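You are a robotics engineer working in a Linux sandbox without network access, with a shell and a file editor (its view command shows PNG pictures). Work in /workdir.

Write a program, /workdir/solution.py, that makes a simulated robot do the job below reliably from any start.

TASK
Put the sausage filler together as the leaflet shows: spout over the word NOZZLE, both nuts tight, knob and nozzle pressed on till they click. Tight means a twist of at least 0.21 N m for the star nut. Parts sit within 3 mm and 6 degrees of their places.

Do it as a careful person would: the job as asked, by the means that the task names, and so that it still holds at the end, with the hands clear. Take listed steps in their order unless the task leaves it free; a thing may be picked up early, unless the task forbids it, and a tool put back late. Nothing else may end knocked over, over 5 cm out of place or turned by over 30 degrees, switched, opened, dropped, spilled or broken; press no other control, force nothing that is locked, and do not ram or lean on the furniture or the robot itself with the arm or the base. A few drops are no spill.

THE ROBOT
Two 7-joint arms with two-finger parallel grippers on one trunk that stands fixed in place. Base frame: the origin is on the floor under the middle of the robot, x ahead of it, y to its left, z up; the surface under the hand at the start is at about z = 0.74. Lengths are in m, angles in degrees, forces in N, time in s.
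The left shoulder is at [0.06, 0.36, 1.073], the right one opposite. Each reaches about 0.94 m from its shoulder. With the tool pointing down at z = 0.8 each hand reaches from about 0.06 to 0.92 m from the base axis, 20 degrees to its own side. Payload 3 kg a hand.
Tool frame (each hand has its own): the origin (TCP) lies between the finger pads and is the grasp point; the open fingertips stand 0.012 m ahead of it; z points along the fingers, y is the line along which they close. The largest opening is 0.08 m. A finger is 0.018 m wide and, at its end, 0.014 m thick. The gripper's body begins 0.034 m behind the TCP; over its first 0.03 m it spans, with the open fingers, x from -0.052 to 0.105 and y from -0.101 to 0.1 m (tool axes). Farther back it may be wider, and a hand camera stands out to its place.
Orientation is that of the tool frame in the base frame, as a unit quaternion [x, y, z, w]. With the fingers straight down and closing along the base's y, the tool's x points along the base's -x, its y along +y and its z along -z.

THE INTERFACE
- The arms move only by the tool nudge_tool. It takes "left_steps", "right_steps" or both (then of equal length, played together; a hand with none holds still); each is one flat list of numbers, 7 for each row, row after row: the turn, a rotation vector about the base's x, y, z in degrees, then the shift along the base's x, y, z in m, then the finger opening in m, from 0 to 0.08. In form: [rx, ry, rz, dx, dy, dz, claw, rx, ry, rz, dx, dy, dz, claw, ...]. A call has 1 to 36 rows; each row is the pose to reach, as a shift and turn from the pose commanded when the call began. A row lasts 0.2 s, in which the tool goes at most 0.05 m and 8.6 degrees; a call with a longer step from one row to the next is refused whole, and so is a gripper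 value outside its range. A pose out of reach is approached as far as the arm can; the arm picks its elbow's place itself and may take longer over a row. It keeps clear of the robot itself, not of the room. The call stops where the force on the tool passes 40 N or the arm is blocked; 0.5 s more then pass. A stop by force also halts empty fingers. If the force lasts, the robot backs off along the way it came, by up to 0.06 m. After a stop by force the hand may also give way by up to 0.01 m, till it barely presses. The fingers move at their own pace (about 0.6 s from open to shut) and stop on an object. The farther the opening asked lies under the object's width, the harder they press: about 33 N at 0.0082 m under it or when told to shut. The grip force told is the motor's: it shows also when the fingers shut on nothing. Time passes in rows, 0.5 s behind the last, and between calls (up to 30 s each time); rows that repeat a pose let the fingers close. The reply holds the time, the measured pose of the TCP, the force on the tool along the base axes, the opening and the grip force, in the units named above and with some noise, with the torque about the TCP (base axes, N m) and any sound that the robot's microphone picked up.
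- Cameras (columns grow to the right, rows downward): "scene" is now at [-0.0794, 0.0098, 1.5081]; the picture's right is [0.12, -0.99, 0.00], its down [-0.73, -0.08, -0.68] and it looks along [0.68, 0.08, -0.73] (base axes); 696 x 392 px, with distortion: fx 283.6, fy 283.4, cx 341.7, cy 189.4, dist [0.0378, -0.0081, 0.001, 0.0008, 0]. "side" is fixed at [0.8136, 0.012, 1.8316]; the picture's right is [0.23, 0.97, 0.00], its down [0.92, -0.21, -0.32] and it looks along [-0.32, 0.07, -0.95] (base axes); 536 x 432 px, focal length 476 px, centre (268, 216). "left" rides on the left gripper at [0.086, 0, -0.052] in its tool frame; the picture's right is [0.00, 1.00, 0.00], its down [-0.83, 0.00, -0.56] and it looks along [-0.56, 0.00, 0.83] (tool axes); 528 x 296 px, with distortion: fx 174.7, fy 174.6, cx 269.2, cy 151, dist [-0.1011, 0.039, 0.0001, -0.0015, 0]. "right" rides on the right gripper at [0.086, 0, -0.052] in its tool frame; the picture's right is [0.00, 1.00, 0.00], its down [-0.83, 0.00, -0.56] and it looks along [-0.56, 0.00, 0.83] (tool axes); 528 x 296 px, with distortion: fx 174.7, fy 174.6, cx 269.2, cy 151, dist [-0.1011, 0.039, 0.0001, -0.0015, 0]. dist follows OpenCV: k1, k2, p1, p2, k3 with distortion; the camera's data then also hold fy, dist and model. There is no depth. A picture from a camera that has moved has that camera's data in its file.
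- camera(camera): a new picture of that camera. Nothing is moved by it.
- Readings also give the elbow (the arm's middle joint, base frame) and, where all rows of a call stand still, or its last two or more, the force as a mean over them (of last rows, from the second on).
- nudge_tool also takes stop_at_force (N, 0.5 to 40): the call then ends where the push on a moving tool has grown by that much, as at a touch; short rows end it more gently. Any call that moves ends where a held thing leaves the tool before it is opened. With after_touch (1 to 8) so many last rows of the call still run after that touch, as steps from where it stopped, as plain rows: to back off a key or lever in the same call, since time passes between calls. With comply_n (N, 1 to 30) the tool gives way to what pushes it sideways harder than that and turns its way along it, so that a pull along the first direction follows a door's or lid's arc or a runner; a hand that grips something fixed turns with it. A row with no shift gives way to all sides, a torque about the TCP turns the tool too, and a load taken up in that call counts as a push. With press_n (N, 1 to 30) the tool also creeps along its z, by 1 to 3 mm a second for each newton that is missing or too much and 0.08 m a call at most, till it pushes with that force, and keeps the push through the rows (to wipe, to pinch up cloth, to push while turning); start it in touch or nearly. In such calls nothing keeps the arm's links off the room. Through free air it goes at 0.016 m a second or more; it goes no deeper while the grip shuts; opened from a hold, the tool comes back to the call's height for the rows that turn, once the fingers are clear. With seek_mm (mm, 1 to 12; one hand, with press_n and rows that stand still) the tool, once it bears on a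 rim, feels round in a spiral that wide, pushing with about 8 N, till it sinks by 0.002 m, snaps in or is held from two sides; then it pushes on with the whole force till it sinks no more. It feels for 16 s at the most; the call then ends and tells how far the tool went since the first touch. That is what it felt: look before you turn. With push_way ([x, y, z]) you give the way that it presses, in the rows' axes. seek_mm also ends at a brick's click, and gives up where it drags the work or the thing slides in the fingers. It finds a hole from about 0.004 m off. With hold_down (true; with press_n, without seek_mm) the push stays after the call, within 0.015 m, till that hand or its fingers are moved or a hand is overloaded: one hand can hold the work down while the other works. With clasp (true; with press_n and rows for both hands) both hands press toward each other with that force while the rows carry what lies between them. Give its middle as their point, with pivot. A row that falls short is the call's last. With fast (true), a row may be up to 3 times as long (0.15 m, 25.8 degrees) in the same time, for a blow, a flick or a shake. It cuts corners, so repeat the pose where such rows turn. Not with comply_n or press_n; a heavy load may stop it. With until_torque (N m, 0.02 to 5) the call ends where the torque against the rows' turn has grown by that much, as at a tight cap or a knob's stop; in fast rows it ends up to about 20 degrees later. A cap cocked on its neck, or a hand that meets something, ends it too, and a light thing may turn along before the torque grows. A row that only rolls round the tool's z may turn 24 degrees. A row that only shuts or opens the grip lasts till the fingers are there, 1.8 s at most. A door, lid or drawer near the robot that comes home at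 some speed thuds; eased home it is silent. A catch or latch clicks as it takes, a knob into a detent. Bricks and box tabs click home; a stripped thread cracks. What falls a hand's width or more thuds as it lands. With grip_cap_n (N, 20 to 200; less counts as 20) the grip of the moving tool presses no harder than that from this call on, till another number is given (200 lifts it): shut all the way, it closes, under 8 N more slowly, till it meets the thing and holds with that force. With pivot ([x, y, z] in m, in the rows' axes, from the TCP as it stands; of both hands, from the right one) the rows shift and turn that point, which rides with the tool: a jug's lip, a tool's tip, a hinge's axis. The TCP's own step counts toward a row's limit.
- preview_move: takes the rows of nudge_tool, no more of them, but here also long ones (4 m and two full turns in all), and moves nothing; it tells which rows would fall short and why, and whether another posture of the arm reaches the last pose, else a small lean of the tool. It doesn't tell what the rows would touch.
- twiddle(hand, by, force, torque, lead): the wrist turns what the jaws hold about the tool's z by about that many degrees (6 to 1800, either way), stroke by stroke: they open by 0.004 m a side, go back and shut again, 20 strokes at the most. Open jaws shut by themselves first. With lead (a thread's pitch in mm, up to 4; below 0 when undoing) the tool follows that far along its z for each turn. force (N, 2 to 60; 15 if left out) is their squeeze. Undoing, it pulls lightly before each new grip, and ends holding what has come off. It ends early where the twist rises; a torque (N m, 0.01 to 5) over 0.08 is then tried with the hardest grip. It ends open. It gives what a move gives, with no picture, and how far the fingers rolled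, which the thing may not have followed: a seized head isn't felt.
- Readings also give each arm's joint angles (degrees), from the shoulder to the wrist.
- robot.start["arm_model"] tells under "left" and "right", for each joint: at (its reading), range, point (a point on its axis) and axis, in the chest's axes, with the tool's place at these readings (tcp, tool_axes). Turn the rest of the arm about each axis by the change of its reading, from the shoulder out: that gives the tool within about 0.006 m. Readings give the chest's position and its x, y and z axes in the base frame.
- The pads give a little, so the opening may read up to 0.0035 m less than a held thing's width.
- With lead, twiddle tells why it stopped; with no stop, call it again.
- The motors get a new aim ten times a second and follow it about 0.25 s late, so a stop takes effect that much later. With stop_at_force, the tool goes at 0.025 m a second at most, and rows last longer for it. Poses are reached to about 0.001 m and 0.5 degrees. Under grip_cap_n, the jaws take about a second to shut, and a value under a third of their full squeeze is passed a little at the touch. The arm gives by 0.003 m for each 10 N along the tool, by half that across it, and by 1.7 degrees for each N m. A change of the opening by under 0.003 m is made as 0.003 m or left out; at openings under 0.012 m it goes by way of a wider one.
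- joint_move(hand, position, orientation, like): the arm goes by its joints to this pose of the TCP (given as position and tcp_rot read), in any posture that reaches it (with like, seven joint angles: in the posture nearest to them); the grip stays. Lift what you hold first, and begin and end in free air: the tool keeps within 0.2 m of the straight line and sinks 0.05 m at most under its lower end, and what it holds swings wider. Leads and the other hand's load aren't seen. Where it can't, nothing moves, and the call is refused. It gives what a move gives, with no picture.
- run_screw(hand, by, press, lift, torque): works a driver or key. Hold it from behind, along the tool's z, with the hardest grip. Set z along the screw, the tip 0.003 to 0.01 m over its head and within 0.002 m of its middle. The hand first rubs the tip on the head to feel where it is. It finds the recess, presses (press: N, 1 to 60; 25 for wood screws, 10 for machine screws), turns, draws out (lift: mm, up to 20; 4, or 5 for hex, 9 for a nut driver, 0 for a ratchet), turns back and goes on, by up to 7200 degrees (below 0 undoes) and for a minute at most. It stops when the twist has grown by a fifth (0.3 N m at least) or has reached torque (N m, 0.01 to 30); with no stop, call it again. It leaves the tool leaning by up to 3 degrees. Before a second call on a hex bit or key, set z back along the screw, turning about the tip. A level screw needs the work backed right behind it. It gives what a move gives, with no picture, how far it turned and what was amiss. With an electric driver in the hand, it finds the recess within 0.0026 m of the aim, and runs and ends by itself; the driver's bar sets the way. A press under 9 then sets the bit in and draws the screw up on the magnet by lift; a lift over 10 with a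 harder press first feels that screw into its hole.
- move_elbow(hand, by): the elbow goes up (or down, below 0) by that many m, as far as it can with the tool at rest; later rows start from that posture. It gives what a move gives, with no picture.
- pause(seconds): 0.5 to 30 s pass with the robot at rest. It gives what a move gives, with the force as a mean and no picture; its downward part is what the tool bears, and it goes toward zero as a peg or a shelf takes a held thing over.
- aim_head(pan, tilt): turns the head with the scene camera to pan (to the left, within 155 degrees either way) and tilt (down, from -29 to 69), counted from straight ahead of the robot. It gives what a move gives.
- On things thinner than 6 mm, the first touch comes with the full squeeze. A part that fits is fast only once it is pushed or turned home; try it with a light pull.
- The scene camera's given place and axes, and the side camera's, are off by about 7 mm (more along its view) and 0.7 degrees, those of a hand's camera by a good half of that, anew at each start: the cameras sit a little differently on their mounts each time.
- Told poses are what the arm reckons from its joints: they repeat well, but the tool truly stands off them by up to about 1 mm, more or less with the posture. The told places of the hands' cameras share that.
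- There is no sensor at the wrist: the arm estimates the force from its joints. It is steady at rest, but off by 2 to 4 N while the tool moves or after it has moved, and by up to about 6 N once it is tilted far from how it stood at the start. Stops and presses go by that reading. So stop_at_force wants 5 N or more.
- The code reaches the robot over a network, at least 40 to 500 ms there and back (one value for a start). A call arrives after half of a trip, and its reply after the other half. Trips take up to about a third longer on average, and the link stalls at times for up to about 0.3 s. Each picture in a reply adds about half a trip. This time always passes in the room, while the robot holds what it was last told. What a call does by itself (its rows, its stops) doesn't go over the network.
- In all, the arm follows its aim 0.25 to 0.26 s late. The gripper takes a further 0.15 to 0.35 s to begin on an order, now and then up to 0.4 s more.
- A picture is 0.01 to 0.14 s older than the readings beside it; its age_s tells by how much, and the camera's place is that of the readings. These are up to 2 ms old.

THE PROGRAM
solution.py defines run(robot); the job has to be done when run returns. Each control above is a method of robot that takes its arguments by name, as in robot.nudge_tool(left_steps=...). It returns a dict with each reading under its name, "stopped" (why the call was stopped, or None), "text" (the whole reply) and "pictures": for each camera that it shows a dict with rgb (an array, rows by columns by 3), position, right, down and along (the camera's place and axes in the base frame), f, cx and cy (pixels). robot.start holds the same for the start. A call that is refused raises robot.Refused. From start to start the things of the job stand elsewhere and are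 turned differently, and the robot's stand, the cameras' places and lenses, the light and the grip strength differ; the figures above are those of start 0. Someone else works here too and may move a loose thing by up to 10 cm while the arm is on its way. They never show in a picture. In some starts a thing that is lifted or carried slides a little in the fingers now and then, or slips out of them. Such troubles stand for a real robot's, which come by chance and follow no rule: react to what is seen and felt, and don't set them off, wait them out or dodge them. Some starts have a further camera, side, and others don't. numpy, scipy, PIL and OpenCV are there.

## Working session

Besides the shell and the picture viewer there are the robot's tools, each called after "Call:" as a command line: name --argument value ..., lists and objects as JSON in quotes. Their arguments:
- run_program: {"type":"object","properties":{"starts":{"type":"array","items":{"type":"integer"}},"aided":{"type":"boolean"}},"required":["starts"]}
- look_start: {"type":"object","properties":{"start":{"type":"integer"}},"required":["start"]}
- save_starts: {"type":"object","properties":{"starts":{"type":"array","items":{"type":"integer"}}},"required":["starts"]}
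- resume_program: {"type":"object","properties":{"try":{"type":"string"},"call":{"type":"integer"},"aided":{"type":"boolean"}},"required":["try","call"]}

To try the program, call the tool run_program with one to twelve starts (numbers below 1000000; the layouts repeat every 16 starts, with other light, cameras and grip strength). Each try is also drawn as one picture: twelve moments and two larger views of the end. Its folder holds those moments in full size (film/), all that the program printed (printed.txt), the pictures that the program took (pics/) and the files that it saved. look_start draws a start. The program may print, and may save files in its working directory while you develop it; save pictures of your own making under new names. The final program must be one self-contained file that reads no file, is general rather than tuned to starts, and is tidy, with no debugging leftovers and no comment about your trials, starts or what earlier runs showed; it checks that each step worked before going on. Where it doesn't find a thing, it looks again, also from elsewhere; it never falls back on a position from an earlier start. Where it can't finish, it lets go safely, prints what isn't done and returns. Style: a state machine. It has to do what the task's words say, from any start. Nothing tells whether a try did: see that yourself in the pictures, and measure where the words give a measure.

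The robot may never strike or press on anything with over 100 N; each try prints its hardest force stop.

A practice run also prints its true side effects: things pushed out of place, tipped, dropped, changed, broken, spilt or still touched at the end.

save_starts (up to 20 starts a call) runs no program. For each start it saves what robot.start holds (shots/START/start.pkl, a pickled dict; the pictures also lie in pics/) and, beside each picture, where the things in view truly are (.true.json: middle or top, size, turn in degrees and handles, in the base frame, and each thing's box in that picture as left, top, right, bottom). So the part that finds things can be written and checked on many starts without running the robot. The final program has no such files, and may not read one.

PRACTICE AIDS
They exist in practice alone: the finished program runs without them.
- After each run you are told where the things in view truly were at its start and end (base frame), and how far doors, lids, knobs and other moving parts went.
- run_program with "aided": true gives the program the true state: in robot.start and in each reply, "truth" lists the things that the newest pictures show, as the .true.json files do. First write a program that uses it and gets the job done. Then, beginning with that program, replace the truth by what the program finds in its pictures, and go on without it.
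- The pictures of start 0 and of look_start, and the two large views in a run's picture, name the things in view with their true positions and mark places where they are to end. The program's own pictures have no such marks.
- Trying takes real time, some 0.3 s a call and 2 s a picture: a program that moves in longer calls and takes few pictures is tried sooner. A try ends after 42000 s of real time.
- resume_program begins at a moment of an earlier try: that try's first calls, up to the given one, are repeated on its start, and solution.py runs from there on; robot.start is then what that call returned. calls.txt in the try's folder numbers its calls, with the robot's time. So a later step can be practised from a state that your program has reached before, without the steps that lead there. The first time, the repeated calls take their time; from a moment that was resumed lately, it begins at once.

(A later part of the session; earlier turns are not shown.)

```bash
cd /workdir && cat src/00_head.py src/10_shapes.py src/15_parts.py
```

```text
"""Assembles the sausage filler with two arms, guided by the hand cameras and by touch.

Lengths are in metres and angles in degrees; a pose is a 4 x 4 matrix in the base frame.
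Every part has its own frame: the origin in the middle of its foot, z along its axis.
"""
import copy
import itertools
import math
from collections import Counter, namedtuple
from enum import Enum, auto

import cv2
import numpy as np
from scipy.spatial import cKDTree
from scipy.spatial.transform import Rotation

MM = 0.001
EX, EY, EZ = np.eye(3)


# ---------------------------------------------------------------- geometry

def unit(v):
    v = np.asarray(v, float)
    return v / np.maximum(np.linalg.norm(v, axis=-1, keepdims=True), 1e-12)


def turn(axis, degrees):
    return Rotation.from_rotvec(unit(axis) * math.radians(degrees)).as_matrix()


def rotvec(matrix):
    return Rotation.from_matrix(matrix).as_rotvec()


def pose(position=(0, 0, 0), rotation=None):
    out = np.eye(4)
    out[:3, 3] = position
    if rotation is not None:
        out[:3, :3] = rotation
    return out


def rigid(t):
    """The pose without the rounding errors that its rotation has gathered."""
    return pose(t[:3, 3], Rotation.from_matrix(t[:3, :3]).as_matrix())


def inverse(t):
    return pose(-t[:3, :3].T @ t[:3, 3], t[:3, :3].T)


def apply(t, points):
    return np.asarray(points, float) @ t[:3, :3].T + t[:3, 3]


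def shifted(t, shift):
    return pose(t[:3, 3] + shift, t[:3, :3])


def raised(t, by):
    return shifted(t, EZ * by)


def turned(t, rotation, about):
    return pose(about + rotation @ (t[:3, 3] - about), rotation @ t[:3, :3])


def spun(t, degrees):
    """The pose turned about its own z."""
    return t @ pose(rotation=turn(EZ, degrees))


def angle(a, b):
    return math.degrees(math.acos(np.clip(unit(a) @ unit(b), -1, 1)))


def turn_between(a, b):
    return math.degrees(np.linalg.norm(rotvec(a[:3, :3] @ b[:3, :3].T)))


def swing(a, b):
    """The shortest rotation that takes direction a to direction b."""
    axis = np.cross(a, b)
    if np.linalg.norm(axis) < 1e-9:
        axis = np.cross(a, EX if abs(unit(a)[0]) < 0.9 else EY)
    return turn(axis, angle(a, b))


def frame_of(y, z):
    return np.array([np.cross(y, z), y, z]).T


def heading(v):
    return math.degrees(math.atan2(v[1], v[0]))


def level(degrees):
    return np.array([math.cos(math.radians(degrees)), math.sin(math.radians(degrees)), 0.0])


def wrap(degrees, period=360.0):
    return (degrees + period / 2) % period - period / 2


def flat(v):
    return math.hypot(v[0], v[1])


# ---------------------------------------------------------------- shapes

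class Lathe:
    """A solid swept round z from a closed profile of (radius, height) in mm, counter-clockwise.

    `outline` gives a section other than a circle, as (x, y) points for radius 1.
    A lathe that is not `solid` only lends its edges, as the rim of a hole does.
    """
    CELL = 0.25 * MM

    def __init__(self, profile, outline=None, frame=None, solid=True, paint=None):
        self.profile = np.array(profile, float) * MM
        self.frame = np.eye(4) if frame is None else frame
        self.back = inverse(self.frame)
        self.solid, self.paint, self.round = solid, paint, outline is None
        if outline is None:
            a = np.linspace(-np.pi, np.pi, 48, endpoint=False)
            outline = np.c_[np.cos(a), np.sin(a)]
        self.outline = np.asarray(outline, float)
        self.low, self.high = self.profile[:, 1].min(), self.profile[:, 1].max()
        self.reach = self.profile[:, 0].max() * np.linalg.norm(self.outline, axis=1).max()
        dense = np.concatenate([np.linspace(a, b, 40) for a, b in
                                zip(self.outline, np.roll(self.outline, -1, 0))])
        self.scale = np.interp(np.linspace(-np.pi, np.pi, 721), np.arctan2(dense[:, 1], dense[:, 0]),
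                               np.linalg.norm(dense, axis=1), period=2 * np.pi)
        cells = np.round((self.profile - [0, self.low]) / self.CELL).astype(np.int32)
        self.mask = np.zeros((cells[:, 1].max() + 1, cells[:, 0].max() + 2), np.uint8)
        cv2.fillPoly(self.mask, [cells], 1)

    def inside(self, points):
        p = apply(self.back, points)
        r = np.hypot(p[..., 0], p[..., 1])
        if not self.round:
            r = r / self.scale[((np.arctan2(p[..., 1], p[..., 0]) + np.pi) * 360 / np.pi).astype(int)]
        col = np.minimum((r / self.CELL + 0.5).astype(int), self.mask.shape[1] - 1)
        row = np.clip(((p[..., 2] - self.low) / self.CELL + 0.5).astype(int), 0, self.mask.shape[0] - 1)
        return (self.mask[row, col] > 0) & (p[..., 2] > self.low) & (p[..., 2] < self.high)

    def blocks(self, points, eye):
        """Which points this solid hides from the eye."""
        ray = unit(eye - points)
        p, d = apply(self.back, points), ray @ self.back[:3, :3].T
        a = np.maximum(d[:, 0] ** 2 + d[:, 1] ** 2, 1e-9)
        b = (p[:, 0] * d[:, 0] + p[:, 1] * d[:, 1]) / a
        half = np.sqrt(np.maximum(b * b - (p[:, 0] ** 2 + p[:, 1] ** 2 - self.reach ** 2) / a, 0))
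        dz = np.where(np.abs(d[:, 2]) < 1e-6, 1e-6, d[:, 2])
        z0, z1 = (self.low - p[:, 2]) / dz, (self.high - p[:, 2]) / dz
        start = np.maximum(np.maximum(-b - half, np.minimum(z0, z1)), 0.0)
        end = np.minimum(-b + half, np.maximum(z0, z1))
        met = np.flatnonzero(end > start + 1e-4)
        hidden = np.zeros(len(points), bool)
        if len(met):
            t = start[met, None] + (end - start)[met, None] * np.linspace(0.02, 0.98, 20)
            hidden[met] = self.inside(points[met, None] + t[..., None] * ray[met, None]).any(1)
        return hidden

    def samples(self, step):
        """Points along the mesh's edges (place, tangent, two face normals, crease) and on its faces."""
        v = np.dstack([self.profile[:, :1] * self.outline[:, 0], self.profile[:, :1] * self.outline[:, 1],
                       np.repeat(self.profile[:, 1:], len(self.outline), 1)])
        v = apply(self.frame, v)
        up, on = np.roll(v, -1, 0), np.roll(v, -1, 1)
        across = np.cross(np.roll(up, -1, 1) - v, up - on)
        area = np.linalg.norm(across, axis=2) / 2
        normal = unit(across)
        edges = []
        for end, other in ((on, np.roll(normal, 1, 0)), (up, np.roll(normal, 1, 1))):
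            a, b, n, m = (x.reshape(-1, 3) for x in (v, end, normal, other))
            length, cos = np.linalg.norm(b - a, axis=1), np.sum(n * m, 1)
            length[(np.linalg.norm(n, axis=1) < 0.5) | (np.linalg.norm(m, axis=1) < 0.5) | (cos > 0.99999)] = 0
            if end is up:
                length = length.reshape(area.shape).T.ravel()
                a, b, n, m = (x.reshape(*area.shape, 3).transpose(1, 0, 2).reshape(-1, 3) for x in (a, b, n, m))
                cos = np.sum(n * m, 1)
            total = np.cumsum(length)
            at = np.arange(step / 2, total[-1], step)
            i = np.searchsorted(total, at)
            share = ((total[i] - at) / length[i])[:, None]
            edges.append(np.c_[b[i] + (a[i] - b[i]) * share, unit(b[i] - a[i]), n[i], m[i], cos[i] < 0.8])
        total = np.cumsum(area.ravel())
        i = np.searchsorted(total, np.arange(0, total[-1], (2 * step) ** 2) + 1e-12)
        share = (np.arange(len(i)) * 0.618 % 1)[:, None]
        a, b = ((v + on) / 2).reshape(-1, 3), ((up + np.roll(up, -1, 1)) / 2).reshape(-1, 3)
        return np.vstack(edges), np.c_[a[i] + (b[i] - a[i]) * share, normal.reshape(-1, 3)[i]]


class Shape:
    """A rigid part made of lathes, with the edges and faces that a camera can see of it."""

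    def __init__(self, lathes, step=1.5 * MM):
        self.lathes = lathes
        sampled = [lathe.samples(step) for lathe in lathes]
        edges = np.vstack([e for e, _ in sampled])
        self.points, self.tangent, self.face_a, self.face_b = (edges[:, k:k + 3] for k in (0, 3, 6, 9))
        self.crease = edges[:, 12] > 0
        self.hole = np.concatenate([np.full(len(e), not lathe.solid) for lathe, (e, _) in zip(lathes, sampled)])
        self.skin = np.vstack([f for lathe, (_, f) in zip(lathes, sampled) if lathe.solid])
        self.painted = np.vstack([f for lathe, (_, f) in zip(lathes, sampled) if lathe.paint] or [self.skin])
        low, high = self.points.min(0), self.points.max(0)
        self.middle, self.radius = (low + high) / 2, np.linalg.norm(high - low) / 2
        self.cloud = self.points[np.unique(np.round(self.points / (4 * MM)), axis=0, return_index=True)[1]]
        self.low, self.high = low, high

    def blocks(self, points, eye):
        hidden = np.zeros(len(points), bool)
        for lathe in self.lathes:
            if lathe.solid:
                hidden |= lathe.blocks(points, eye)
        return hidden

    def contour(self, eye, most):
        """Points and tangents of the edges seen from the eye, and which of them are silhouette."""
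        ray = eye - self.points
        a, b = np.sum(ray * self.face_a, 1) > 0, np.sum(ray * self.face_b, 1) > 0
        i = np.flatnonzero((a != b) | (self.crease & a))
        i = i[::max(1, round(len(i) / most))]
        lifted = self.points[i] + 0.5 * MM * (unit(self.face_a[i] + self.face_b[i]) + unit(ray[i]))
        i = i[~self.blocks(lifted, eye)]
        return self.points[i], self.tangent[i], (a != b)[i] & ~self.hole[i]


def in_sight(points, eye, others):
    """Which points none of the other (shape, pose)s hides from the eye."""
    seen = np.ones(len(points), bool)
    for shape, place in others:
        i = np.flatnonzero(seen)
        ray, to = unit(eye - points[i]), apply(place, shape.middle) - points[i]
        i = i[np.linalg.norm(np.cross(ray, to), axis=1) < shape.radius]
        if len(i):
            back = inverse(place)
            from_here, p = apply(back, eye), apply(back, points[i])
            seen[i] = ~shape.blocks(p + unit(from_here - p) * MM, from_here)
    return seen


class Assembly:
    """Several (shape, pose)s that a camera takes for one shape, in the frame of the first."""

    def __init__(self, members):
        self.members = [(shape, inverse(members[0][1]) @ place) for shape, place in members]
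        self.middle = members[0][0].middle

    def contour(self, eye, most):
        found = []
        for k, (shape, place) in enumerate(self.members):
            points, tangents, rim = shape.contour(apply(inverse(place), eye), most if k == 0 else most // 2)
            points = apply(place, points)
            seen = in_sight(points, eye, self.members[:k] + self.members[k + 1:])
            found.append((points[seen], tangents[seen] @ place[:3, :3].T, rim[seen]))
        return tuple(np.concatenate(column) for column in zip(*found))


def ring(inner, outer, low, high):
    return [(inner, low), (outer, low), (outer, high), (inner, high)]


def rounded(half_x, half_y, corner):
    """A rectangle with rounded corners, for a lathe of radius half_x."""
    out = []
    for k, (sx, sy) in enumerate(((1, 1), (-1, 1), (-1, -1), (1, -1))):
        a = np.radians(90 * k + np.linspace(0, 90, 7))
        out.append(np.c_[sx * (half_x - corner) + corner * np.cos(a), sy * (half_y - corner) + corner * np.sin(a)])
    return np.vstack(out) / half_x


def at_mm(x, y, z=0.0, rotation=None):
    return pose(np.array([x, y, z]) * MM, rotation)


def lobes(count, depth):
    a = np.linspace(-np.pi, np.pi, 60, endpoint=False)
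    r = 1 - depth * (1 - np.cos(count * a)) / 2
    return np.c_[r * np.cos(a), r * np.sin(a)]


ROD_Y = 55.0
PLATE_TOP = 14 * MM
BOWL = Lathe([(0, 0), (28, 0), (28, 29), (34.2, 32.4), (34.5, 47), (32.6, 47), (30.5, 42), (30.5, 33.5),
              (22.2, 33.5), (22.2, 31), (7.6, 13), (0, 13)], paint=True)
SPOUT = Lathe([(6, 27), (10, 27), (10, 38), (8.5, 38), (8.5, 55.5), (6, 55.5)], frame=at_mm(0, 0, 18.5, turn(EY, -90)))
SHAPES = {
    "stand": Shape([Lathe(ring(0, 54.8, 3, 14.3), rounded(55, 90, 14), paint=True),
                    Lathe(ring(29.8, 35.2, 14, 19))]
                   + [Lathe(ring(0, 3.9, 20, 188), frame=at_mm(0, y)) for y in (-ROD_Y, ROD_Y)], 3 * MM),
    "head": Shape([BOWL, SPOUT], 2 * MM),
    "bowl": Shape([BOWL], 4 * MM),
    "spout": Shape([SPOUT]),
    "ring": Shape([Lathe(ring(22.6, 30, 0, 5))], 2 * MM),
    "barrel": Shape([Lathe(ring(26.7, 29.9, 0, 105))], 3 * MM),
    "plunger": Shape([Lathe(ring(0, 26, 0.5, 15), paint=True), Lathe(ring(0, 4.9, 15, 167))], 2 * MM),
    "bar": Shape([Lathe(ring(0, 18, 0, 12), rounded(18, 70, 7))]
                 + [Lathe(ring(0, r, 11.9, 12), frame=at_mm(0, y), solid=False)
                    for y, r in ((-ROD_Y, 5), (0, 10.5), (ROD_Y, 5))], 2 * MM),
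    "bush": Shape([Lathe([(5.4, 0), (9.7, 0), (9.9, 10), (14, 10), (14, 20), (5.4, 20)])], 1.2 * MM),
    "nut": Shape([Lathe([(0, 8), (14.5, 8), (16.7, 10), (16.7, 20.3), (15, 22), (0, 22)], lobes(5, 0.18), paint=True),
                  Lathe(ring(4, 8, 0, 8))], 1.2 * MM),
    "knob": Shape([Lathe([(5, 0), (12, 0), (12, 7), (20.3, 14.5), (22, 18.5), (22, 22.5), (20.5, 25.8), (17, 28), (11, 29.5), (0, 30), (0, 15),
                          (5, 15)])]),
    "nozzle": Shape([Lathe([(9.2, 0), (13, 0), (13, 19.4), (8.3, 43), (6.8, 85.2), (5.1, 85.2), (6, 43), (9.2, 20)])]),
    "holder": Shape([Lathe(ring(13.4, 20.7, 0, 12))]),
    "ring rests": Shape([Lathe(ring(0, 35, 0, 8), rounded(35, 3, 0.5), at_mm(0, y)) for y in (-12, 12)], 2 * MM),
    "bar rests": Shape([Lathe(ring(0, 32, 0, 14), rounded(32, 3, 0.5), at_mm(0, y)) for y in (-42, 42)], 2 * MM),
    "board": Shape([Lathe(ring(0, 160, -12, 0), rounded(160, 430, 14))], 8 * MM),
    "leaflet": Shape([Lathe(ring(0, 100, -210, 210), [(0.965, -0.88), (0, 1.77), (-0.965, -0.88)],
                            at_mm(0, 0, 88, turn(EX, 90)))], 8 * MM),
}

# How each loose part looks: its tone (see tones_of), the tone's spread, and the tilts at which it can rest.
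Looks = namedtuple("Looks", "tone spread rests")
LOOKS = {
    "stand": Looks((-0.2, 0.85, -0.03), (0.4, 0.3, 0.15), (0,)),
    "bar": Looks((-0.28, 0.74, 0.0), (0.35, 0.2, 0.12), (0,)),
    "ring": Looks((-0.08, 0.57, -0.57), (0.3, 0.14, 0.17), (0,)),
    "head": Looks((0.0, 0.05, -0.06), (0.4, 0.08, 0.1), (0, 85, 180)),
    "barrel": Looks((-0.6, 0.06, -0.07), (0.4, 0.14, 0.17), (0, 90)),
    "plunger": Looks((0.3, 0.06, -0.11), (0.25, 0.08, 0.11), (0, 98)),
    "nozzle": Looks((0.45, 0.05, -0.09), (0.22, 0.08, 0.09), (95, 105, 0)),
    "holder": Looks((-0.15, 0.02, 0.0), (0.35, 0.07, 0.07), (0,)),
    "knob": Looks((0.0, 0.28, -0.39), (0.3, 0.1, 0.14), (0, 60, 130, 180)),
    "bush": Looks((-0.23, 0.25, -0.82), (0.5, 0.13, 0.33), (0, 65, 90, 180)),
    "nut": Looks((-0.6, 0.08, -0.04), (0.35, 0.15, 0.16), (0, 60, 90, 180)),
}
LYING = {"barrel": 90.0, "nozzle": 95.5}
PERIOD = {"head": 360.0, "bar": 180.0, "nut": 72.0}
```

```bash
cd /workdir && cat src/20_view.py src/25_calib.py src/30_scene.py
```

```text
# ---------------------------------------------------------------- pictures

def sample(image, uv):
    shape = uv.shape[:-1]
    if uv.size == 0:
        return np.zeros(shape + image.shape[2:], np.float32)
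    uv = uv.reshape(-1, 2).astype(np.float32)
    pad = -len(uv) % 256
    grid = np.vstack([uv, np.zeros((pad, 2), np.float32)]).reshape(-1, 256, 2)
    out = cv2.remap(image, grid, None, cv2.INTER_LINEAR, borderMode=cv2.BORDER_CONSTANT)
    return out.reshape(len(uv) + pad, -1)[:len(uv)].reshape(shape + image.shape[2:])


def tones_of(rgb):
    """Colours as log brightness, log red to green and log blue to green."""
    r, g, b = np.moveaxis(np.float32(rgb) + 8, -1, 0)
    return np.log(np.stack([(r + g + b) / 3, r / g, b / g], -1))


class View:
    """One picture with its camera, and the hand that carried it, if any."""

    def __init__(self, picture, mount=None, opening=None, grey=(0.0, 0.0, 0.0)):
        self.rgb = np.ascontiguousarray(picture["rgb"][..., :3])
        self.size = np.array(self.rgb.shape[1::-1])
        self.told_focal = np.array([picture["f"], picture.get("fy", picture["f"])], float)
        self.centre = np.array([picture["cx"], picture["cy"]], float) - 0.5
        self.dist = np.array(picture.get("dist", np.zeros(5)), float)
        u, _, vt = np.linalg.svd(np.array([picture["right"], picture["down"], picture["along"]], float).T)
        self.told = pose(picture["position"], u @ vt)
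        self.opening, self.grey = opening, np.array(grey, np.float32)
        self.tool = None if opening is None else self.told @ inverse(CAMERA)
        self.carried = []
        self._tensor = self._clear = None
        self.remount(np.zeros(7) if mount is None else mount)

    def remount(self, mount):
        """Corrects the told camera by a shift and a turn in its own axes and a share of its focal length."""
        self.pose = self.told @ pose(mount[:3], Rotation.from_rotvec(mount[3:6]).as_matrix())
        self.focal = self.told_focal * (1 + mount[6])
        self.eye = self.pose[:3, 3]

    def project(self, points):
        p = (points - self.eye) @ self.pose[:3, :3]
        ahead = p[..., 2] > 0.01
        x, y = (np.clip(p[..., k] / np.where(ahead, p[..., 2], 1.0), -3, 3) for k in (0, 1))
        k1, k2, p1, p2, k3 = self.dist
        rr = x * x + y * y
        radial = 1 + rr * (k1 + rr * (k2 + rr * k3))
        uv = np.stack([x * radial + 2 * p1 * x * y + p2 * (rr + 2 * x * x),
                       y * radial + p1 * (rr + 2 * y * y) + 2 * p2 * x * y], -1) * self.focal + self.centre
        uv[~ahead | (rr > 4.5)] = -999.0
        return uv

    def shows(self, uv, margin=3):
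        return np.all((uv > margin) & (uv < self.size - 1 - margin), -1)

    def rays(self, uv):
        """Directions through these pixels, in the camera's own axes, with z = 1."""
        lens = np.array([[self.focal[0], 0, self.centre[0]], [0, self.focal[1], self.centre[1]], [0, 0, 1]])
        xy = cv2.undistortPointsIter(np.asarray(uv, float).reshape(-1, 1, 2), lens, self.dist, None, None,
                                     (cv2.TERM_CRITERIA_COUNT, 30, 0)).reshape(-1, 2)
        return np.c_[xy, np.ones(len(xy))]

    @property
    def tensor(self):
        """The colour gradient's outer product relative to the local brightness, at twice the resolution."""
        if self._tensor is None:
            big = cv2.resize(self.rgb.astype(np.float32), None, fx=2, fy=2, interpolation=cv2.INTER_CUBIC)
            r, g, b = cv2.split(big)
            grey = cv2.GaussianBlur((r + g + b) / 3, (0, 0), 1.1)
            gain = 1 / (cv2.GaussianBlur(grey, (0, 0), 5) + 30)
            out = np.zeros(big.shape, np.float32)
            for channel in (grey, cv2.GaussianBlur(r - b, (0, 0), 1.6) * 0.8,
                            cv2.GaussianBlur(g - (r + b) / 2, (0, 0), 1.6) * 0.8):
                gx, gy = (cv2.Sobel(channel, cv2.CV_32F, dx, 1 - dx) * gain / 4 for dx in (1, 0))
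                out += cv2.merge([gx * gx, gx * gy, gy * gy])
            self._tensor = out
        return self._tensor

    @property
    def clear(self):
        """The picture's pixels that the fingers leave free."""
        if self._clear is None:
            uv = np.dstack(np.meshgrid(*(np.arange(1.5, n, 4) for n in self.size)))
            hidden = self.behind_fingers(apply(self.pose, self.rays(uv))).reshape(uv.shape[:2])
            free = cv2.erode(np.float32(~hidden), np.ones((3, 3)))
            self._clear = cv2.resize(free, tuple(int(n) for n in self.size))
        return self._clear

    def tones(self, points):
        """The tones at these points, less that of the board's grey."""
        return tones_of(sample(self.rgb, self.project(points))) - self.grey

    def edge(self, uv, normal):
        """How strong an edge runs through each pixel across the given normal."""
        j = sample(self.tensor, uv * 2 + 0.5)
        nx, ny = normal[..., 0], normal[..., 1]
        across = j[..., 0] * nx * nx + 2 * j[..., 1] * nx * ny + j[..., 2] * ny * ny
        return np.sqrt(np.maximum(3 * across - 2 * (j[..., 0] + j[..., 2]), 0))

    def behind_fingers(self, points):
        hidden = np.zeros(len(points), bool)
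        if self.tool is None:
            return hidden
        back = inverse(self.tool)
        p, eye = apply(back, points), apply(back, self.eye)
        for side in (1, -1):
            for (y0, z0), (y1, z1), thick, half in FINGER_LINKS:
                along = unit([0, side * (y1 - y0), z1 - z0])
                axes = np.array([EX, np.cross(along, EX), along])
                middle = np.array([0, side * (self.opening / 2 + (y0 + y1) / 2), (z0 + z1) / 2])
                extent = np.array([half, thick / 2, math.hypot(y1 - y0, z1 - z0) / 2])
                a, d = (p - middle) @ axes.T, (eye - p) @ axes.T + 1e-9
                t0, t1 = (-extent - a) / d, (extent - a) / d
                hidden |= np.maximum(np.minimum(t0, t1).max(1), 0) < np.minimum(np.maximum(t0, t1).min(1), 1)
        return hidden

    def sees(self, points, others=()):
        """Which points lie in the picture, hidden neither by the hand and its load nor by the other (shape, pose)s."""
        seen = self.shows(self.project(points)) & ~self.behind_fingers(points)
        seen[seen] = in_sight(points[seen], self.eye, [*self.carried, *others])
        return seen

    def normals(self, points, tangents):
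        uv = self.project(points)
        along = self.project(points + tangents * 1e-4) - uv
        return uv, unit(along[:, ::-1] * [1, -1])

    def match(self, uv, normal, reach):
        """Offsets along the normals to the best edges nearby, and how far each may be trusted."""
        step = 0.5 if reach > 2 else 0.25
        offsets = np.arange(-reach - step, reach + 1.5 * step, step)
        strength = self.edge(uv[:, None] + offsets[:, None] * normal[:, None], normal[:, None])
        left, mid, right = strength[:, :-2], strength[:, 1:-1], strength[:, 2:]
        merit = mid / (mid + EDGE) * ((mid >= left) & (mid > right))
        merit = merit ** 2 * np.exp(-0.5 * (offsets[1:-1] / (0.6 * reach)) ** 2)
        rows, k = np.arange(len(uv)), merit.argmax(1)
        left, mid, right = left[rows, k], mid[rows, k], right[rows, k]
        fine = np.clip((right - left) / np.maximum(2 * (2 * mid - left - right), 1e-9), -0.5, 0.5)
        return offsets[k + 1] + fine * step, (mid / (mid + EDGE)) ** 2 * (merit[rows, k] > 0)


EDGE = 0.05
CAMERA = pose([0.0863, 0.0, -0.052], np.array([EY, unit([-0.827, 0, -0.5622]), unit([-0.5622, 0, 0.827])]).T)
FINGER_LINKS = [((0.0070, -0.0087), (0.0070, 0.0115), 0.0156, 0.0098),
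                ((0.0120, -0.0055), (0.0240, -0.0295), 0.0080, 0.0110),
                ((0.0130, -0.0255), (0.0130, -0.0435), 0.0280, 0.0110)]


def outline_in(view, shape, place, others, most):
    """The part's edges that this view shows: points, pixels, normals and which are silhouette."""
    points, tangents, rim = shape.contour(apply(inverse(place), view.eye), most)
    points, tangents = apply(place, points), tangents @ place[:3, :3].T
    keep = view.sees(points, others) & (np.abs(np.sum(unit(view.eye - points) * tangents, 1)) < 0.97)
    return (points[keep], *view.normals(points[keep], tangents[keep]), rim[keep])


def leeway(shift, degrees, axes=None):
    """The information matrix of a pose known to these spreads along and about the axes."""
    spread = np.r_[np.broadcast_to(shift, 3), np.radians(np.broadcast_to(degrees, 3))]
    frame = np.kron(np.eye(2), np.eye(3) if axes is None else axes)
    return frame @ np.diag(spread ** -2.0) @ frame.T


def fit(shape, guess, views, prior, others=(), reaches=(5, 4, 3, 2, 1.5, 1.2), most=240, pivot=None):
    """Moves the part from the guess till its edges lie on those in the views."""
    pivot = shape.middle if pivot is None else pivot
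    place = guess
    for reach in reaches:
        centre = apply(place, pivot)
        away = np.r_[centre - apply(guess, pivot), rotvec(place[:3, :3] @ guess[:3, :3].T)]
        rows, misses, trusts = [], [], []
        for view in views:
            points, uv, normal, _ = outline_in(view, shape, place, others, most)
            if len(points) < 6:
                continue
            miss, trust = view.match(uv, normal, reach)
            slope = np.stack([np.sum((view.project(points + 1e-4 * e) - uv) * normal, 1) for e in np.eye(3)], 1) * 1e4
            rows.append(np.c_[slope, np.cross(points - centre, slope)])
            misses.append(miss)
            trusts.append(trust)
        if not rows:
            break
        rows, misses, trusts = np.vstack(rows), np.concatenate(misses), np.concatenate(trusts)
        step = np.zeros(6)
        for _ in range(4):
            weight = trusts / (1 + ((misses - rows @ step) / (0.35 * reach)) ** 2) / max(reach / 1.5, 1) ** 2
            step = np.linalg.solve(rows.T * weight @ rows + prior, rows.T * weight @ misses - prior @ away)
        place = shifted(turned(place, Rotation.from_rotvec(step[3:]).as_matrix(), centre), step[:3])
    return rigid(place)


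def agreement(shape, place, views, others=(), most=240):
    """From 0 to 1: how much of the part's visible edge lies on edges in the views."""
    total = count = 0.0
    for view in views:
        points, uv, normal, rim = outline_in(view, shape, place, others, most)
        if len(points):
            miss, trust = view.match(uv, normal, 1.5)
            weight = np.where(rim, 1.0, 0.5)
            total += np.sum(weight * np.sqrt(trust) * np.exp(-0.5 * (miss / 0.8) ** 2))
            count += weight.sum()
    return total / (count + 5)


# ---------------------------------------------------------------- calibration

FINGER_EDGES = [((8.7, 8.3, -5.95), (8.7, 3.1, -5.95), 6), ((8.7, 9.38, -3.7), (8.7, 9.28, 6.8), 14),
                ((8.7, 13.5, 9.1), (8.7, 3.1, 9.1), 9), ((8.7, 14.31, 7.1), (8.7, 14.4, -2.3), 14),
                ((8.9, 16.1, -7.2), (9.9, 24.0, -20.6), 16), ((-8.7, 3.7, -5.95), (-8.7, 7.3, -5.95), 4)]
MOUNT_SPREAD = np.array([3 * MM, 3 * MM, 6 * MM, 0.005, 0.005, 0.005, 0.006])


def finger_edges(view):
    """The fingers' sharp edges, as points and tangents in the base frame."""
    points, tangents = [], []
    for a, b, count in FINGER_EDGES:
        for mirror in ([1, 1, 1], [1, -1, 1]):
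            points.append((np.linspace(a, b, count) * MM + EY * view.opening / 2) * mirror)
            tangents.append(np.tile(unit(np.subtract(b, a)) * mirror, (count, 1)))
    return apply(view.tool, np.vstack(points)), np.vstack(tangents) @ view.tool[:3, :3].T


def lattice(*spans):
    """All combinations from (reach, step) spans about zero."""
    axes = [np.arange(-round(reach / step), round(reach / step) + 1) * step for reach, step in spans]
    return np.stack(np.meshgrid(*axes, indexing="ij"), -1).reshape(-1, len(axes))


def edge_votes(view, points, normal, shifts):
    """For each shift of the points, the edge strength that they collect."""
    strength = view.edge(view.project(points + shifts[:, None]), normal)
    return (strength / (strength + EDGE)).sum(1)


def rough_mount(views):
    """The camera's shift on its mount, from where the fingers show."""
    shifts = lattice((9 * MM, 0.9 * MM), (9 * MM, 0.9 * MM), (17 * MM, 1.7 * MM))
    votes = np.zeros(len(shifts))
    for view in views:
        points, tangents = (x[::2] for x in finger_edges(view))
        votes += edge_votes(view, points, view.normals(points, tangents)[1], -shifts @ view.pose[:3, :3].T)
    return np.r_[shifts[votes.argmax()], np.zeros(4)]


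def calibrate(groups, mounts, stand):
    """Fits the hand cameras' mounts and the stand's place together, to the fingers' and the stand's edges."""
    mounts = np.array(mounts)
    count = mounts.size + 4
    for reach in (4, 3, 2, 2, 1.5, 1.5, 1.2):
        spread = np.r_[np.tile(MOUNT_SPREAD, len(groups)), 0.05, 0.05, 0.05, 0.5]
        normal_matrix = np.diag(spread ** -2.0)
        pull = -np.r_[mounts.ravel(), np.zeros(4)] / spread ** 2
        for k, views in enumerate(groups):
            for view in views:
                view.remount(mounts[k])
                fingers, tangents = finger_edges(view)
                uv, normal = view.normals(fingers, tangents)
                points, stand_uv, stand_normal, _ = outline_in(view, SHAPES["stand"], stand, (), 300)
                points, uv, normal = np.vstack([fingers, points]), np.vstack([uv, stand_uv]), np.vstack([normal, stand_normal])
                on_stand = np.arange(len(points)) >= len(fingers)
                miss, trust = view.match(uv, normal, reach)
                weight = trust * view.shows(uv) * np.where(on_stand, 0.3, 1.0) / (1 + (miss / (0.35 * reach)) ** 2)
                rows = np.zeros((len(points), count))
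                for i, move in enumerate((EX, EY, EZ, np.cross(EZ, points - stand[:3, 3]))):
                    rows[:, i - 4] = np.sum((view.project(points + 1e-5 * move) - uv) * normal, 1) * 1e5 * on_stand
                for i, change in enumerate(np.eye(7) * 1e-5):
                    view.remount(mounts[k] + change)
                    rows[:, 7 * k + i] = np.sum((view.project(points) - uv) * normal, 1) * 1e5
                normal_matrix += rows.T * weight @ rows
                pull += rows.T * weight @ miss
        step = np.linalg.solve(normal_matrix, pull)
        mounts = mounts + step[:-4].reshape(mounts.shape)
        stand = pose(stand[:3, 3] + step[-4:-1], turn(EZ, math.degrees(step[-1])) @ stand[:3, :3])
    for mount, views in zip(mounts, groups):
        for view in views:
            view.remount(mount)
    return mounts, stand


def rough_rectangle(layers, views, height, half, cell):
    """Where the rectangle of these half sizes lies that the layers (one for each view) mark, and how well (0 to 1)."""
    x, y = np.meshgrid(np.arange(0.1, 1.1, cell), np.arange(-0.8, 0.8, cell), indexing="ij")
    points = np.dstack([x, y, np.full_like(x, height)])
    marked = np.sort([sample(np.float32(layer), view.project(points)) for layer, view in zip(layers, views)], 0)[-2:].mean(0)
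    around = lattice(*[(math.hypot(*half) + 0.03, cell)] * 2, (0, 1))
    best = (-1.0, None)
    for yaw in np.arange(-90, 90, 0.45 / max(half)):
        beyond = np.max(np.abs(around @ turn(EZ, yaw))[:, :2] - half, 1).reshape(math.isqrt(len(around)), -1)
        inner, outer = beyond < 0, (beyond >= 0) & (beyond < 0.02)
        score = cv2.filter2D(marked, -1, np.float32(inner / inner.sum() - outer / outer.sum()))
        cell_at = np.unravel_index(score.argmax(), score.shape)
        if score[cell_at] > best[0]:
            best = (float(score[cell_at]), pose(points[cell_at], turn(EZ, yaw)))
    return best


def rough_stand(views, floor):
    """Where the stand's red plate lies on a floor of about this height, and how well it shows."""
    layers = [np.clip((r / (g + 8) - 1.35) / 0.3, 0, 1) * (b > 0.72 * g) * (r > 1.05 * b)
              for r, g, b in (cv2.split(np.float32(view.rgb)) for view in views)]
    score, plate = rough_rectangle(layers, views, floor + PLATE_TOP, SHAPES["stand"].high[:2], 3 * MM)
    return score, shifted(plate, -EZ * PLATE_TOP)


def find_board(views, stand):
    """The board is what has the grey of the stand's surroundings."""
    layers = [np.linalg.norm((tones_of(view.rgb) - view.grey) / (0.55, 0.14, 0.14), axis=2) < 1 for view in views]
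    shape, height = SHAPES["board"], stand[2, 3]
    board = rough_rectangle(layers, views, height, shape.high[:2], 8 * MM)[1]
    board = search(shape, [spun(board, yaw) for yaw in (-1, 0, 1)], views, lattice((0.03, 0.003), (0.03, 0.003), (0, 1)))[0]
    return fit(shape, board, views, leeway([0.01, 0.01, 1e-5], [0.01, 0.01, 2]))


def find_leaflet(views, board):
    """The leaflet stands on the table somewhere behind the board."""
    shape = SHAPES["leaflet"]
    behind = board @ pose([SHAPES["board"].high[0] + shape.high[0] + 0.07, 0, SHAPES["board"].low[2]])
    guesses = [spun(behind, yaw) for yaw in range(-20, 21, 2)]
    leaflet = search(shape, guesses, views[::2], lattice((0.08, 0.004), (0.132, 0.006), (0, 1)), most=60)[0]
    return fit(shape, leaflet, views, leeway([0.01, 0.01, 0.001], [0.1, 0.1, 2]))


def facing_the_word(views, stand):
    """The stand's pose with its -x toward the white word NOZZLE on the plate."""
    def whiteness(place):
        points = apply(place, lattice((4 * MM, MM), (20 * MM, MM), (0, 1)) + [-45 * MM, 0, PLATE_TOP])
        return -np.mean(np.vstack([view.tones(points[view.sees(points)]) for view in views])[:, 1])

    return max((stand, spun(stand, 180)), key=whiteness)


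def search(shape, guesses, views, shifts, others=(), most=90):
    """Each guess at its best shift, ranked by the edge strength under its outline."""
    ranked = []
    for place in guesses:
        votes, count = np.zeros(len(shifts)), 5
        for view in views:
            points, _, normal, _ = outline_in(view, shape, place, others, most)
            if len(points):
                votes += edge_votes(view, points, normal, shifts)
                count += len(points)
        ranked.append((votes.max() / count, shifted(place, shifts[votes.argmax()])))
    return [place for _, place in sorted(ranked, key=lambda found: -found[0])]


# ---------------------------------------------------------------- room to move

def box(x0, x1, y0, y1, z0, z1):
    """A box from its bounds in mm, as the pose of its middle and its half extents."""
    return at_mm((x0 + x1) / 2, (y0 + y1) / 2, (z0 + z1) / 2), np.abs([x1 - x0, y1 - y0, z1 - z0]) * MM / 2


def drum(radius, z0, z1, frame=np.eye(4)):
    """A cylinder along the frame's z, in mm. It serves wherever a box does."""
    return frame @ at_mm(0, 0, (z0 + z1) / 2), np.array([radius, abs(z1 - z0) / 2]) * MM


def placed(t, boxes):
    return [(t @ middle, half) for middle, half in boxes]


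def gap(points, boxes):
    """The least distance from the points to the boxes, below zero inside them; 0.05 at the most."""
    least = 0.05
    for middle, half in boxes:
        out = np.abs((points - middle[:3, 3]) @ middle[:3, :3])
        out = (out if len(half) == 3 else np.c_[np.hypot(out[:, 0], out[:, 1]), out[:, 2]]) - half
        far = out.max(1)
        near = far < least
        if near.any():
            least = min(least, np.min(np.linalg.norm(np.maximum(out[near], 0), axis=1) + np.minimum(far[near], 0)))
    return least


def wires(boxes):
    """Points along the boxes' edges."""
    return np.vstack([apply(middle, BOX_EDGES * half if len(half) == 3 else DRUM_EDGES * half[[0, 0, 1]])
                      for middle, half in boxes])


BOX_EDGES = np.unique([np.roll([s, a, b], k) for k in range(3) for a in (-1, 1) for b in (-1, 1)
                       for s in np.linspace(-1, 1, 7)], axis=0)
DRUM_EDGES = np.array([level(a) + EZ * z for a in range(0, 360, 20) for z in (-1, 0, 1)])
FINGERTIP = 12 * MM
FINGER_BOXES = [(-9, 9, 0, 15, -5, 12), (-10, 10, 0, 22, -14, -5), (-11, 11, 0, 27, -42, -14)]
HAND_BOXES = [box(-17, 17, -102, 102, -46, -34.5), box(-26, 26, -102, 102, -92, -44), box(-32, 32, -102, 102, -105, -88),
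              box(-52, 0, -16, 16, -92, -45), box(74, 107, -14, 14, -92, -49), box(0, 100, -14, 14, -110, -72),
              box(-45, 45, -90, 90, -150, -100)]
WRIST_BOXES = [drum(46, -295, -100), box(0, 88, -45, 45, -262, -158)]
FOREARM_BOXES = [drum(53, -50, 95, at_mm(0, 0, 0, turn(EX, -90))), drum(42, 95, 130, at_mm(0, 0, 0, turn(EX, -90))),
                 box(-42, 42, 40, 122, 0, 180), drum(58, 180, 330)]
LEAFLET_FACE = (at_mm(-96.5, 0, 0, turn(EY, 20)) @ at_mm(15, 0, 141), np.array([15, 210, 141]) * MM)


class Thing:
    """A part or a fixture, where it was last seen."""

    def __init__(self, kind, place):
        self.kind, self.shape, self.pose = kind, SHAPES[kind], place
        self.sure, self.held, self.fell = True, False, False
        self.failed = []

    @property
    def middle(self):
        return apply(self.pose, self.shape.middle)

    @property
    def tilt(self):
        return angle(self.pose[:3, 2], EZ)

    @property
    def square(self):
        """Whether it stands or lies as it does on a level floor."""
        return self.tilt < 1 or abs(self.tilt - LYING.get(self.kind, 0)) < 0.5


def resting(kind, tilt, yaw, where=(0.0, 0.0, 0.0)):
    """The part at this tilt toward this heading, with its middle over the point and its lowest spot level with it."""
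    shape = SHAPES[kind]
    rotation = turn(EZ, yaw) @ turn(EY, tilt) @ turn(EZ, 180 if tilt else 0)
    foot = np.r_[(rotation @ shape.middle)[:2], (shape.points @ rotation[2]).min()]
    return pose(np.asarray(where) - foot, rotation)


def robot_side_up(part):
    """The part's pose; for the barrel, which is the same either way round, the one that is easiest to stand up."""
    axis = part.pose[:3, 2]
    if part.kind == "barrel" and axis @ (EZ - 0.3 * EX) < 0:
        return part.pose @ pose(EZ * part.shape.high[2], turn(EX, 180))
    return part.pose


class Scene:
    """What is known of the work place."""

    def __init__(self, board, leaflet, stand):
        self.board, self.stand = board, Thing("stand", stand)
        self.fixtures, self.loose, self.fitted = [Thing("leaflet", leaflet)], [], [self.stand]
        self.floors = placed(board, [box(-160, 160, -430, 430, -50, 0), box(-900, 900, -900, 900, -200, -12)])
        self.walls = placed(leaflet, [LEAFLET_FACE])
        self.board_top = board[2, 3]
        self.table_top = self.board_top + SHAPES["board"].low[2]
        self.rods_cleared = self.board_top + 0.215
        self.struck_at = self.board_top
        self.bounds = board[:3, 3] - [0.26, 0.6, 0], board[:3, 3] + [0.34, 0.6, 0]

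    def within_board(self, points):
        """How far the points lie within the board's edge, seen from above."""
        return np.min(SHAPES["board"].high[:2] - np.abs(apply(inverse(self.board), points)[..., :2]), -1)

    def others(self, *without):
        return [(thing.shape, thing.pose) for thing in self.fixtures + self.fitted + self.loose
                if thing.pose is not None and not thing.held and thing not in without]

    def cloud(self, *without):
        return np.vstack([apply(place, shape.cloud) for shape, place in self.others(*without)])

    def grounded(self, kind, place):
        """The pose of a part that stands upright or lies at length, set on the floor under it."""
        middle, tilt = apply(place, SHAPES[kind].middle), angle(place[:3, 2], EZ)
        floors = [self.board_top if self.within_board(middle) > 0 else self.table_top]
        if abs(tilt - LYING.get(kind, -90)) < 4:
            lying = resting(kind, LYING[kind], heading(place[:3, 2]), (*middle[:2], floors[0]))
            return lying if np.linalg.norm(apply(lying, SHAPES[kind].middle) - middle) < 3.5 * MM else place
        if f"{kind} rests" in SHAPES:
            away = min([flat(thing.middle - middle) for thing in self.fixtures if thing.kind == f"{kind} rests"], default=0.02)
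            floors = floors * bool(away > 0.01) + [self.board_top + SHAPES[f"{kind} rests"].high[2]] * bool(away < 0.05)
        rise = min(np.array(floors) - place[2, 3], key=abs)
        return raised(place, rise) if tilt < 1 and -6 * MM < rise < 4.5 * MM else place

    def drop(self, part):
        """Takes it that the part has fallen from its pose to somewhere about there."""
        part.pose = raised(part.pose, self.board_top - apply(part.pose, part.shape.cloud)[:, 2].min())
        part.sure, part.fell = False, True

    def unknown_top(self):
        """How high something may stand at a place that isn't known."""
        return max([self.struck_at] + [self.board_top + thing.shape.high[2] for thing in self.loose
                                       if not (thing.sure or thing.held)])

    def loose_top(self, *without):
        """The height of the tallest loose part. The hands cross above it, wherever it may stand by now."""
        return max([self.unknown_top()] + [apply(thing.pose, thing.shape.cloud)[:, 2].max() for thing in self.loose
                                           if thing.pose is not None and thing not in without])

    def base(self, step):
        return next(thing for thing in self.fitted if thing.kind == step.base)

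    def seat(self, step):
        return self.base(step).pose @ step.seat

    def move_stand(self, place):
        change = place @ inverse(self.stand.pose)
        for thing in self.fitted:
            thing.pose = rigid(change @ thing.pose)

    def after(self, steps, parts):
        """The scene as it will be once these parts are fitted."""
        later = copy.copy(self)
        later.loose, later.fitted = [thing for thing in self.loose if thing not in parts], list(self.fitted)
        for step in steps:
            later.fitted.append(Thing(step.kind, later.seat(step)))
        return later
```

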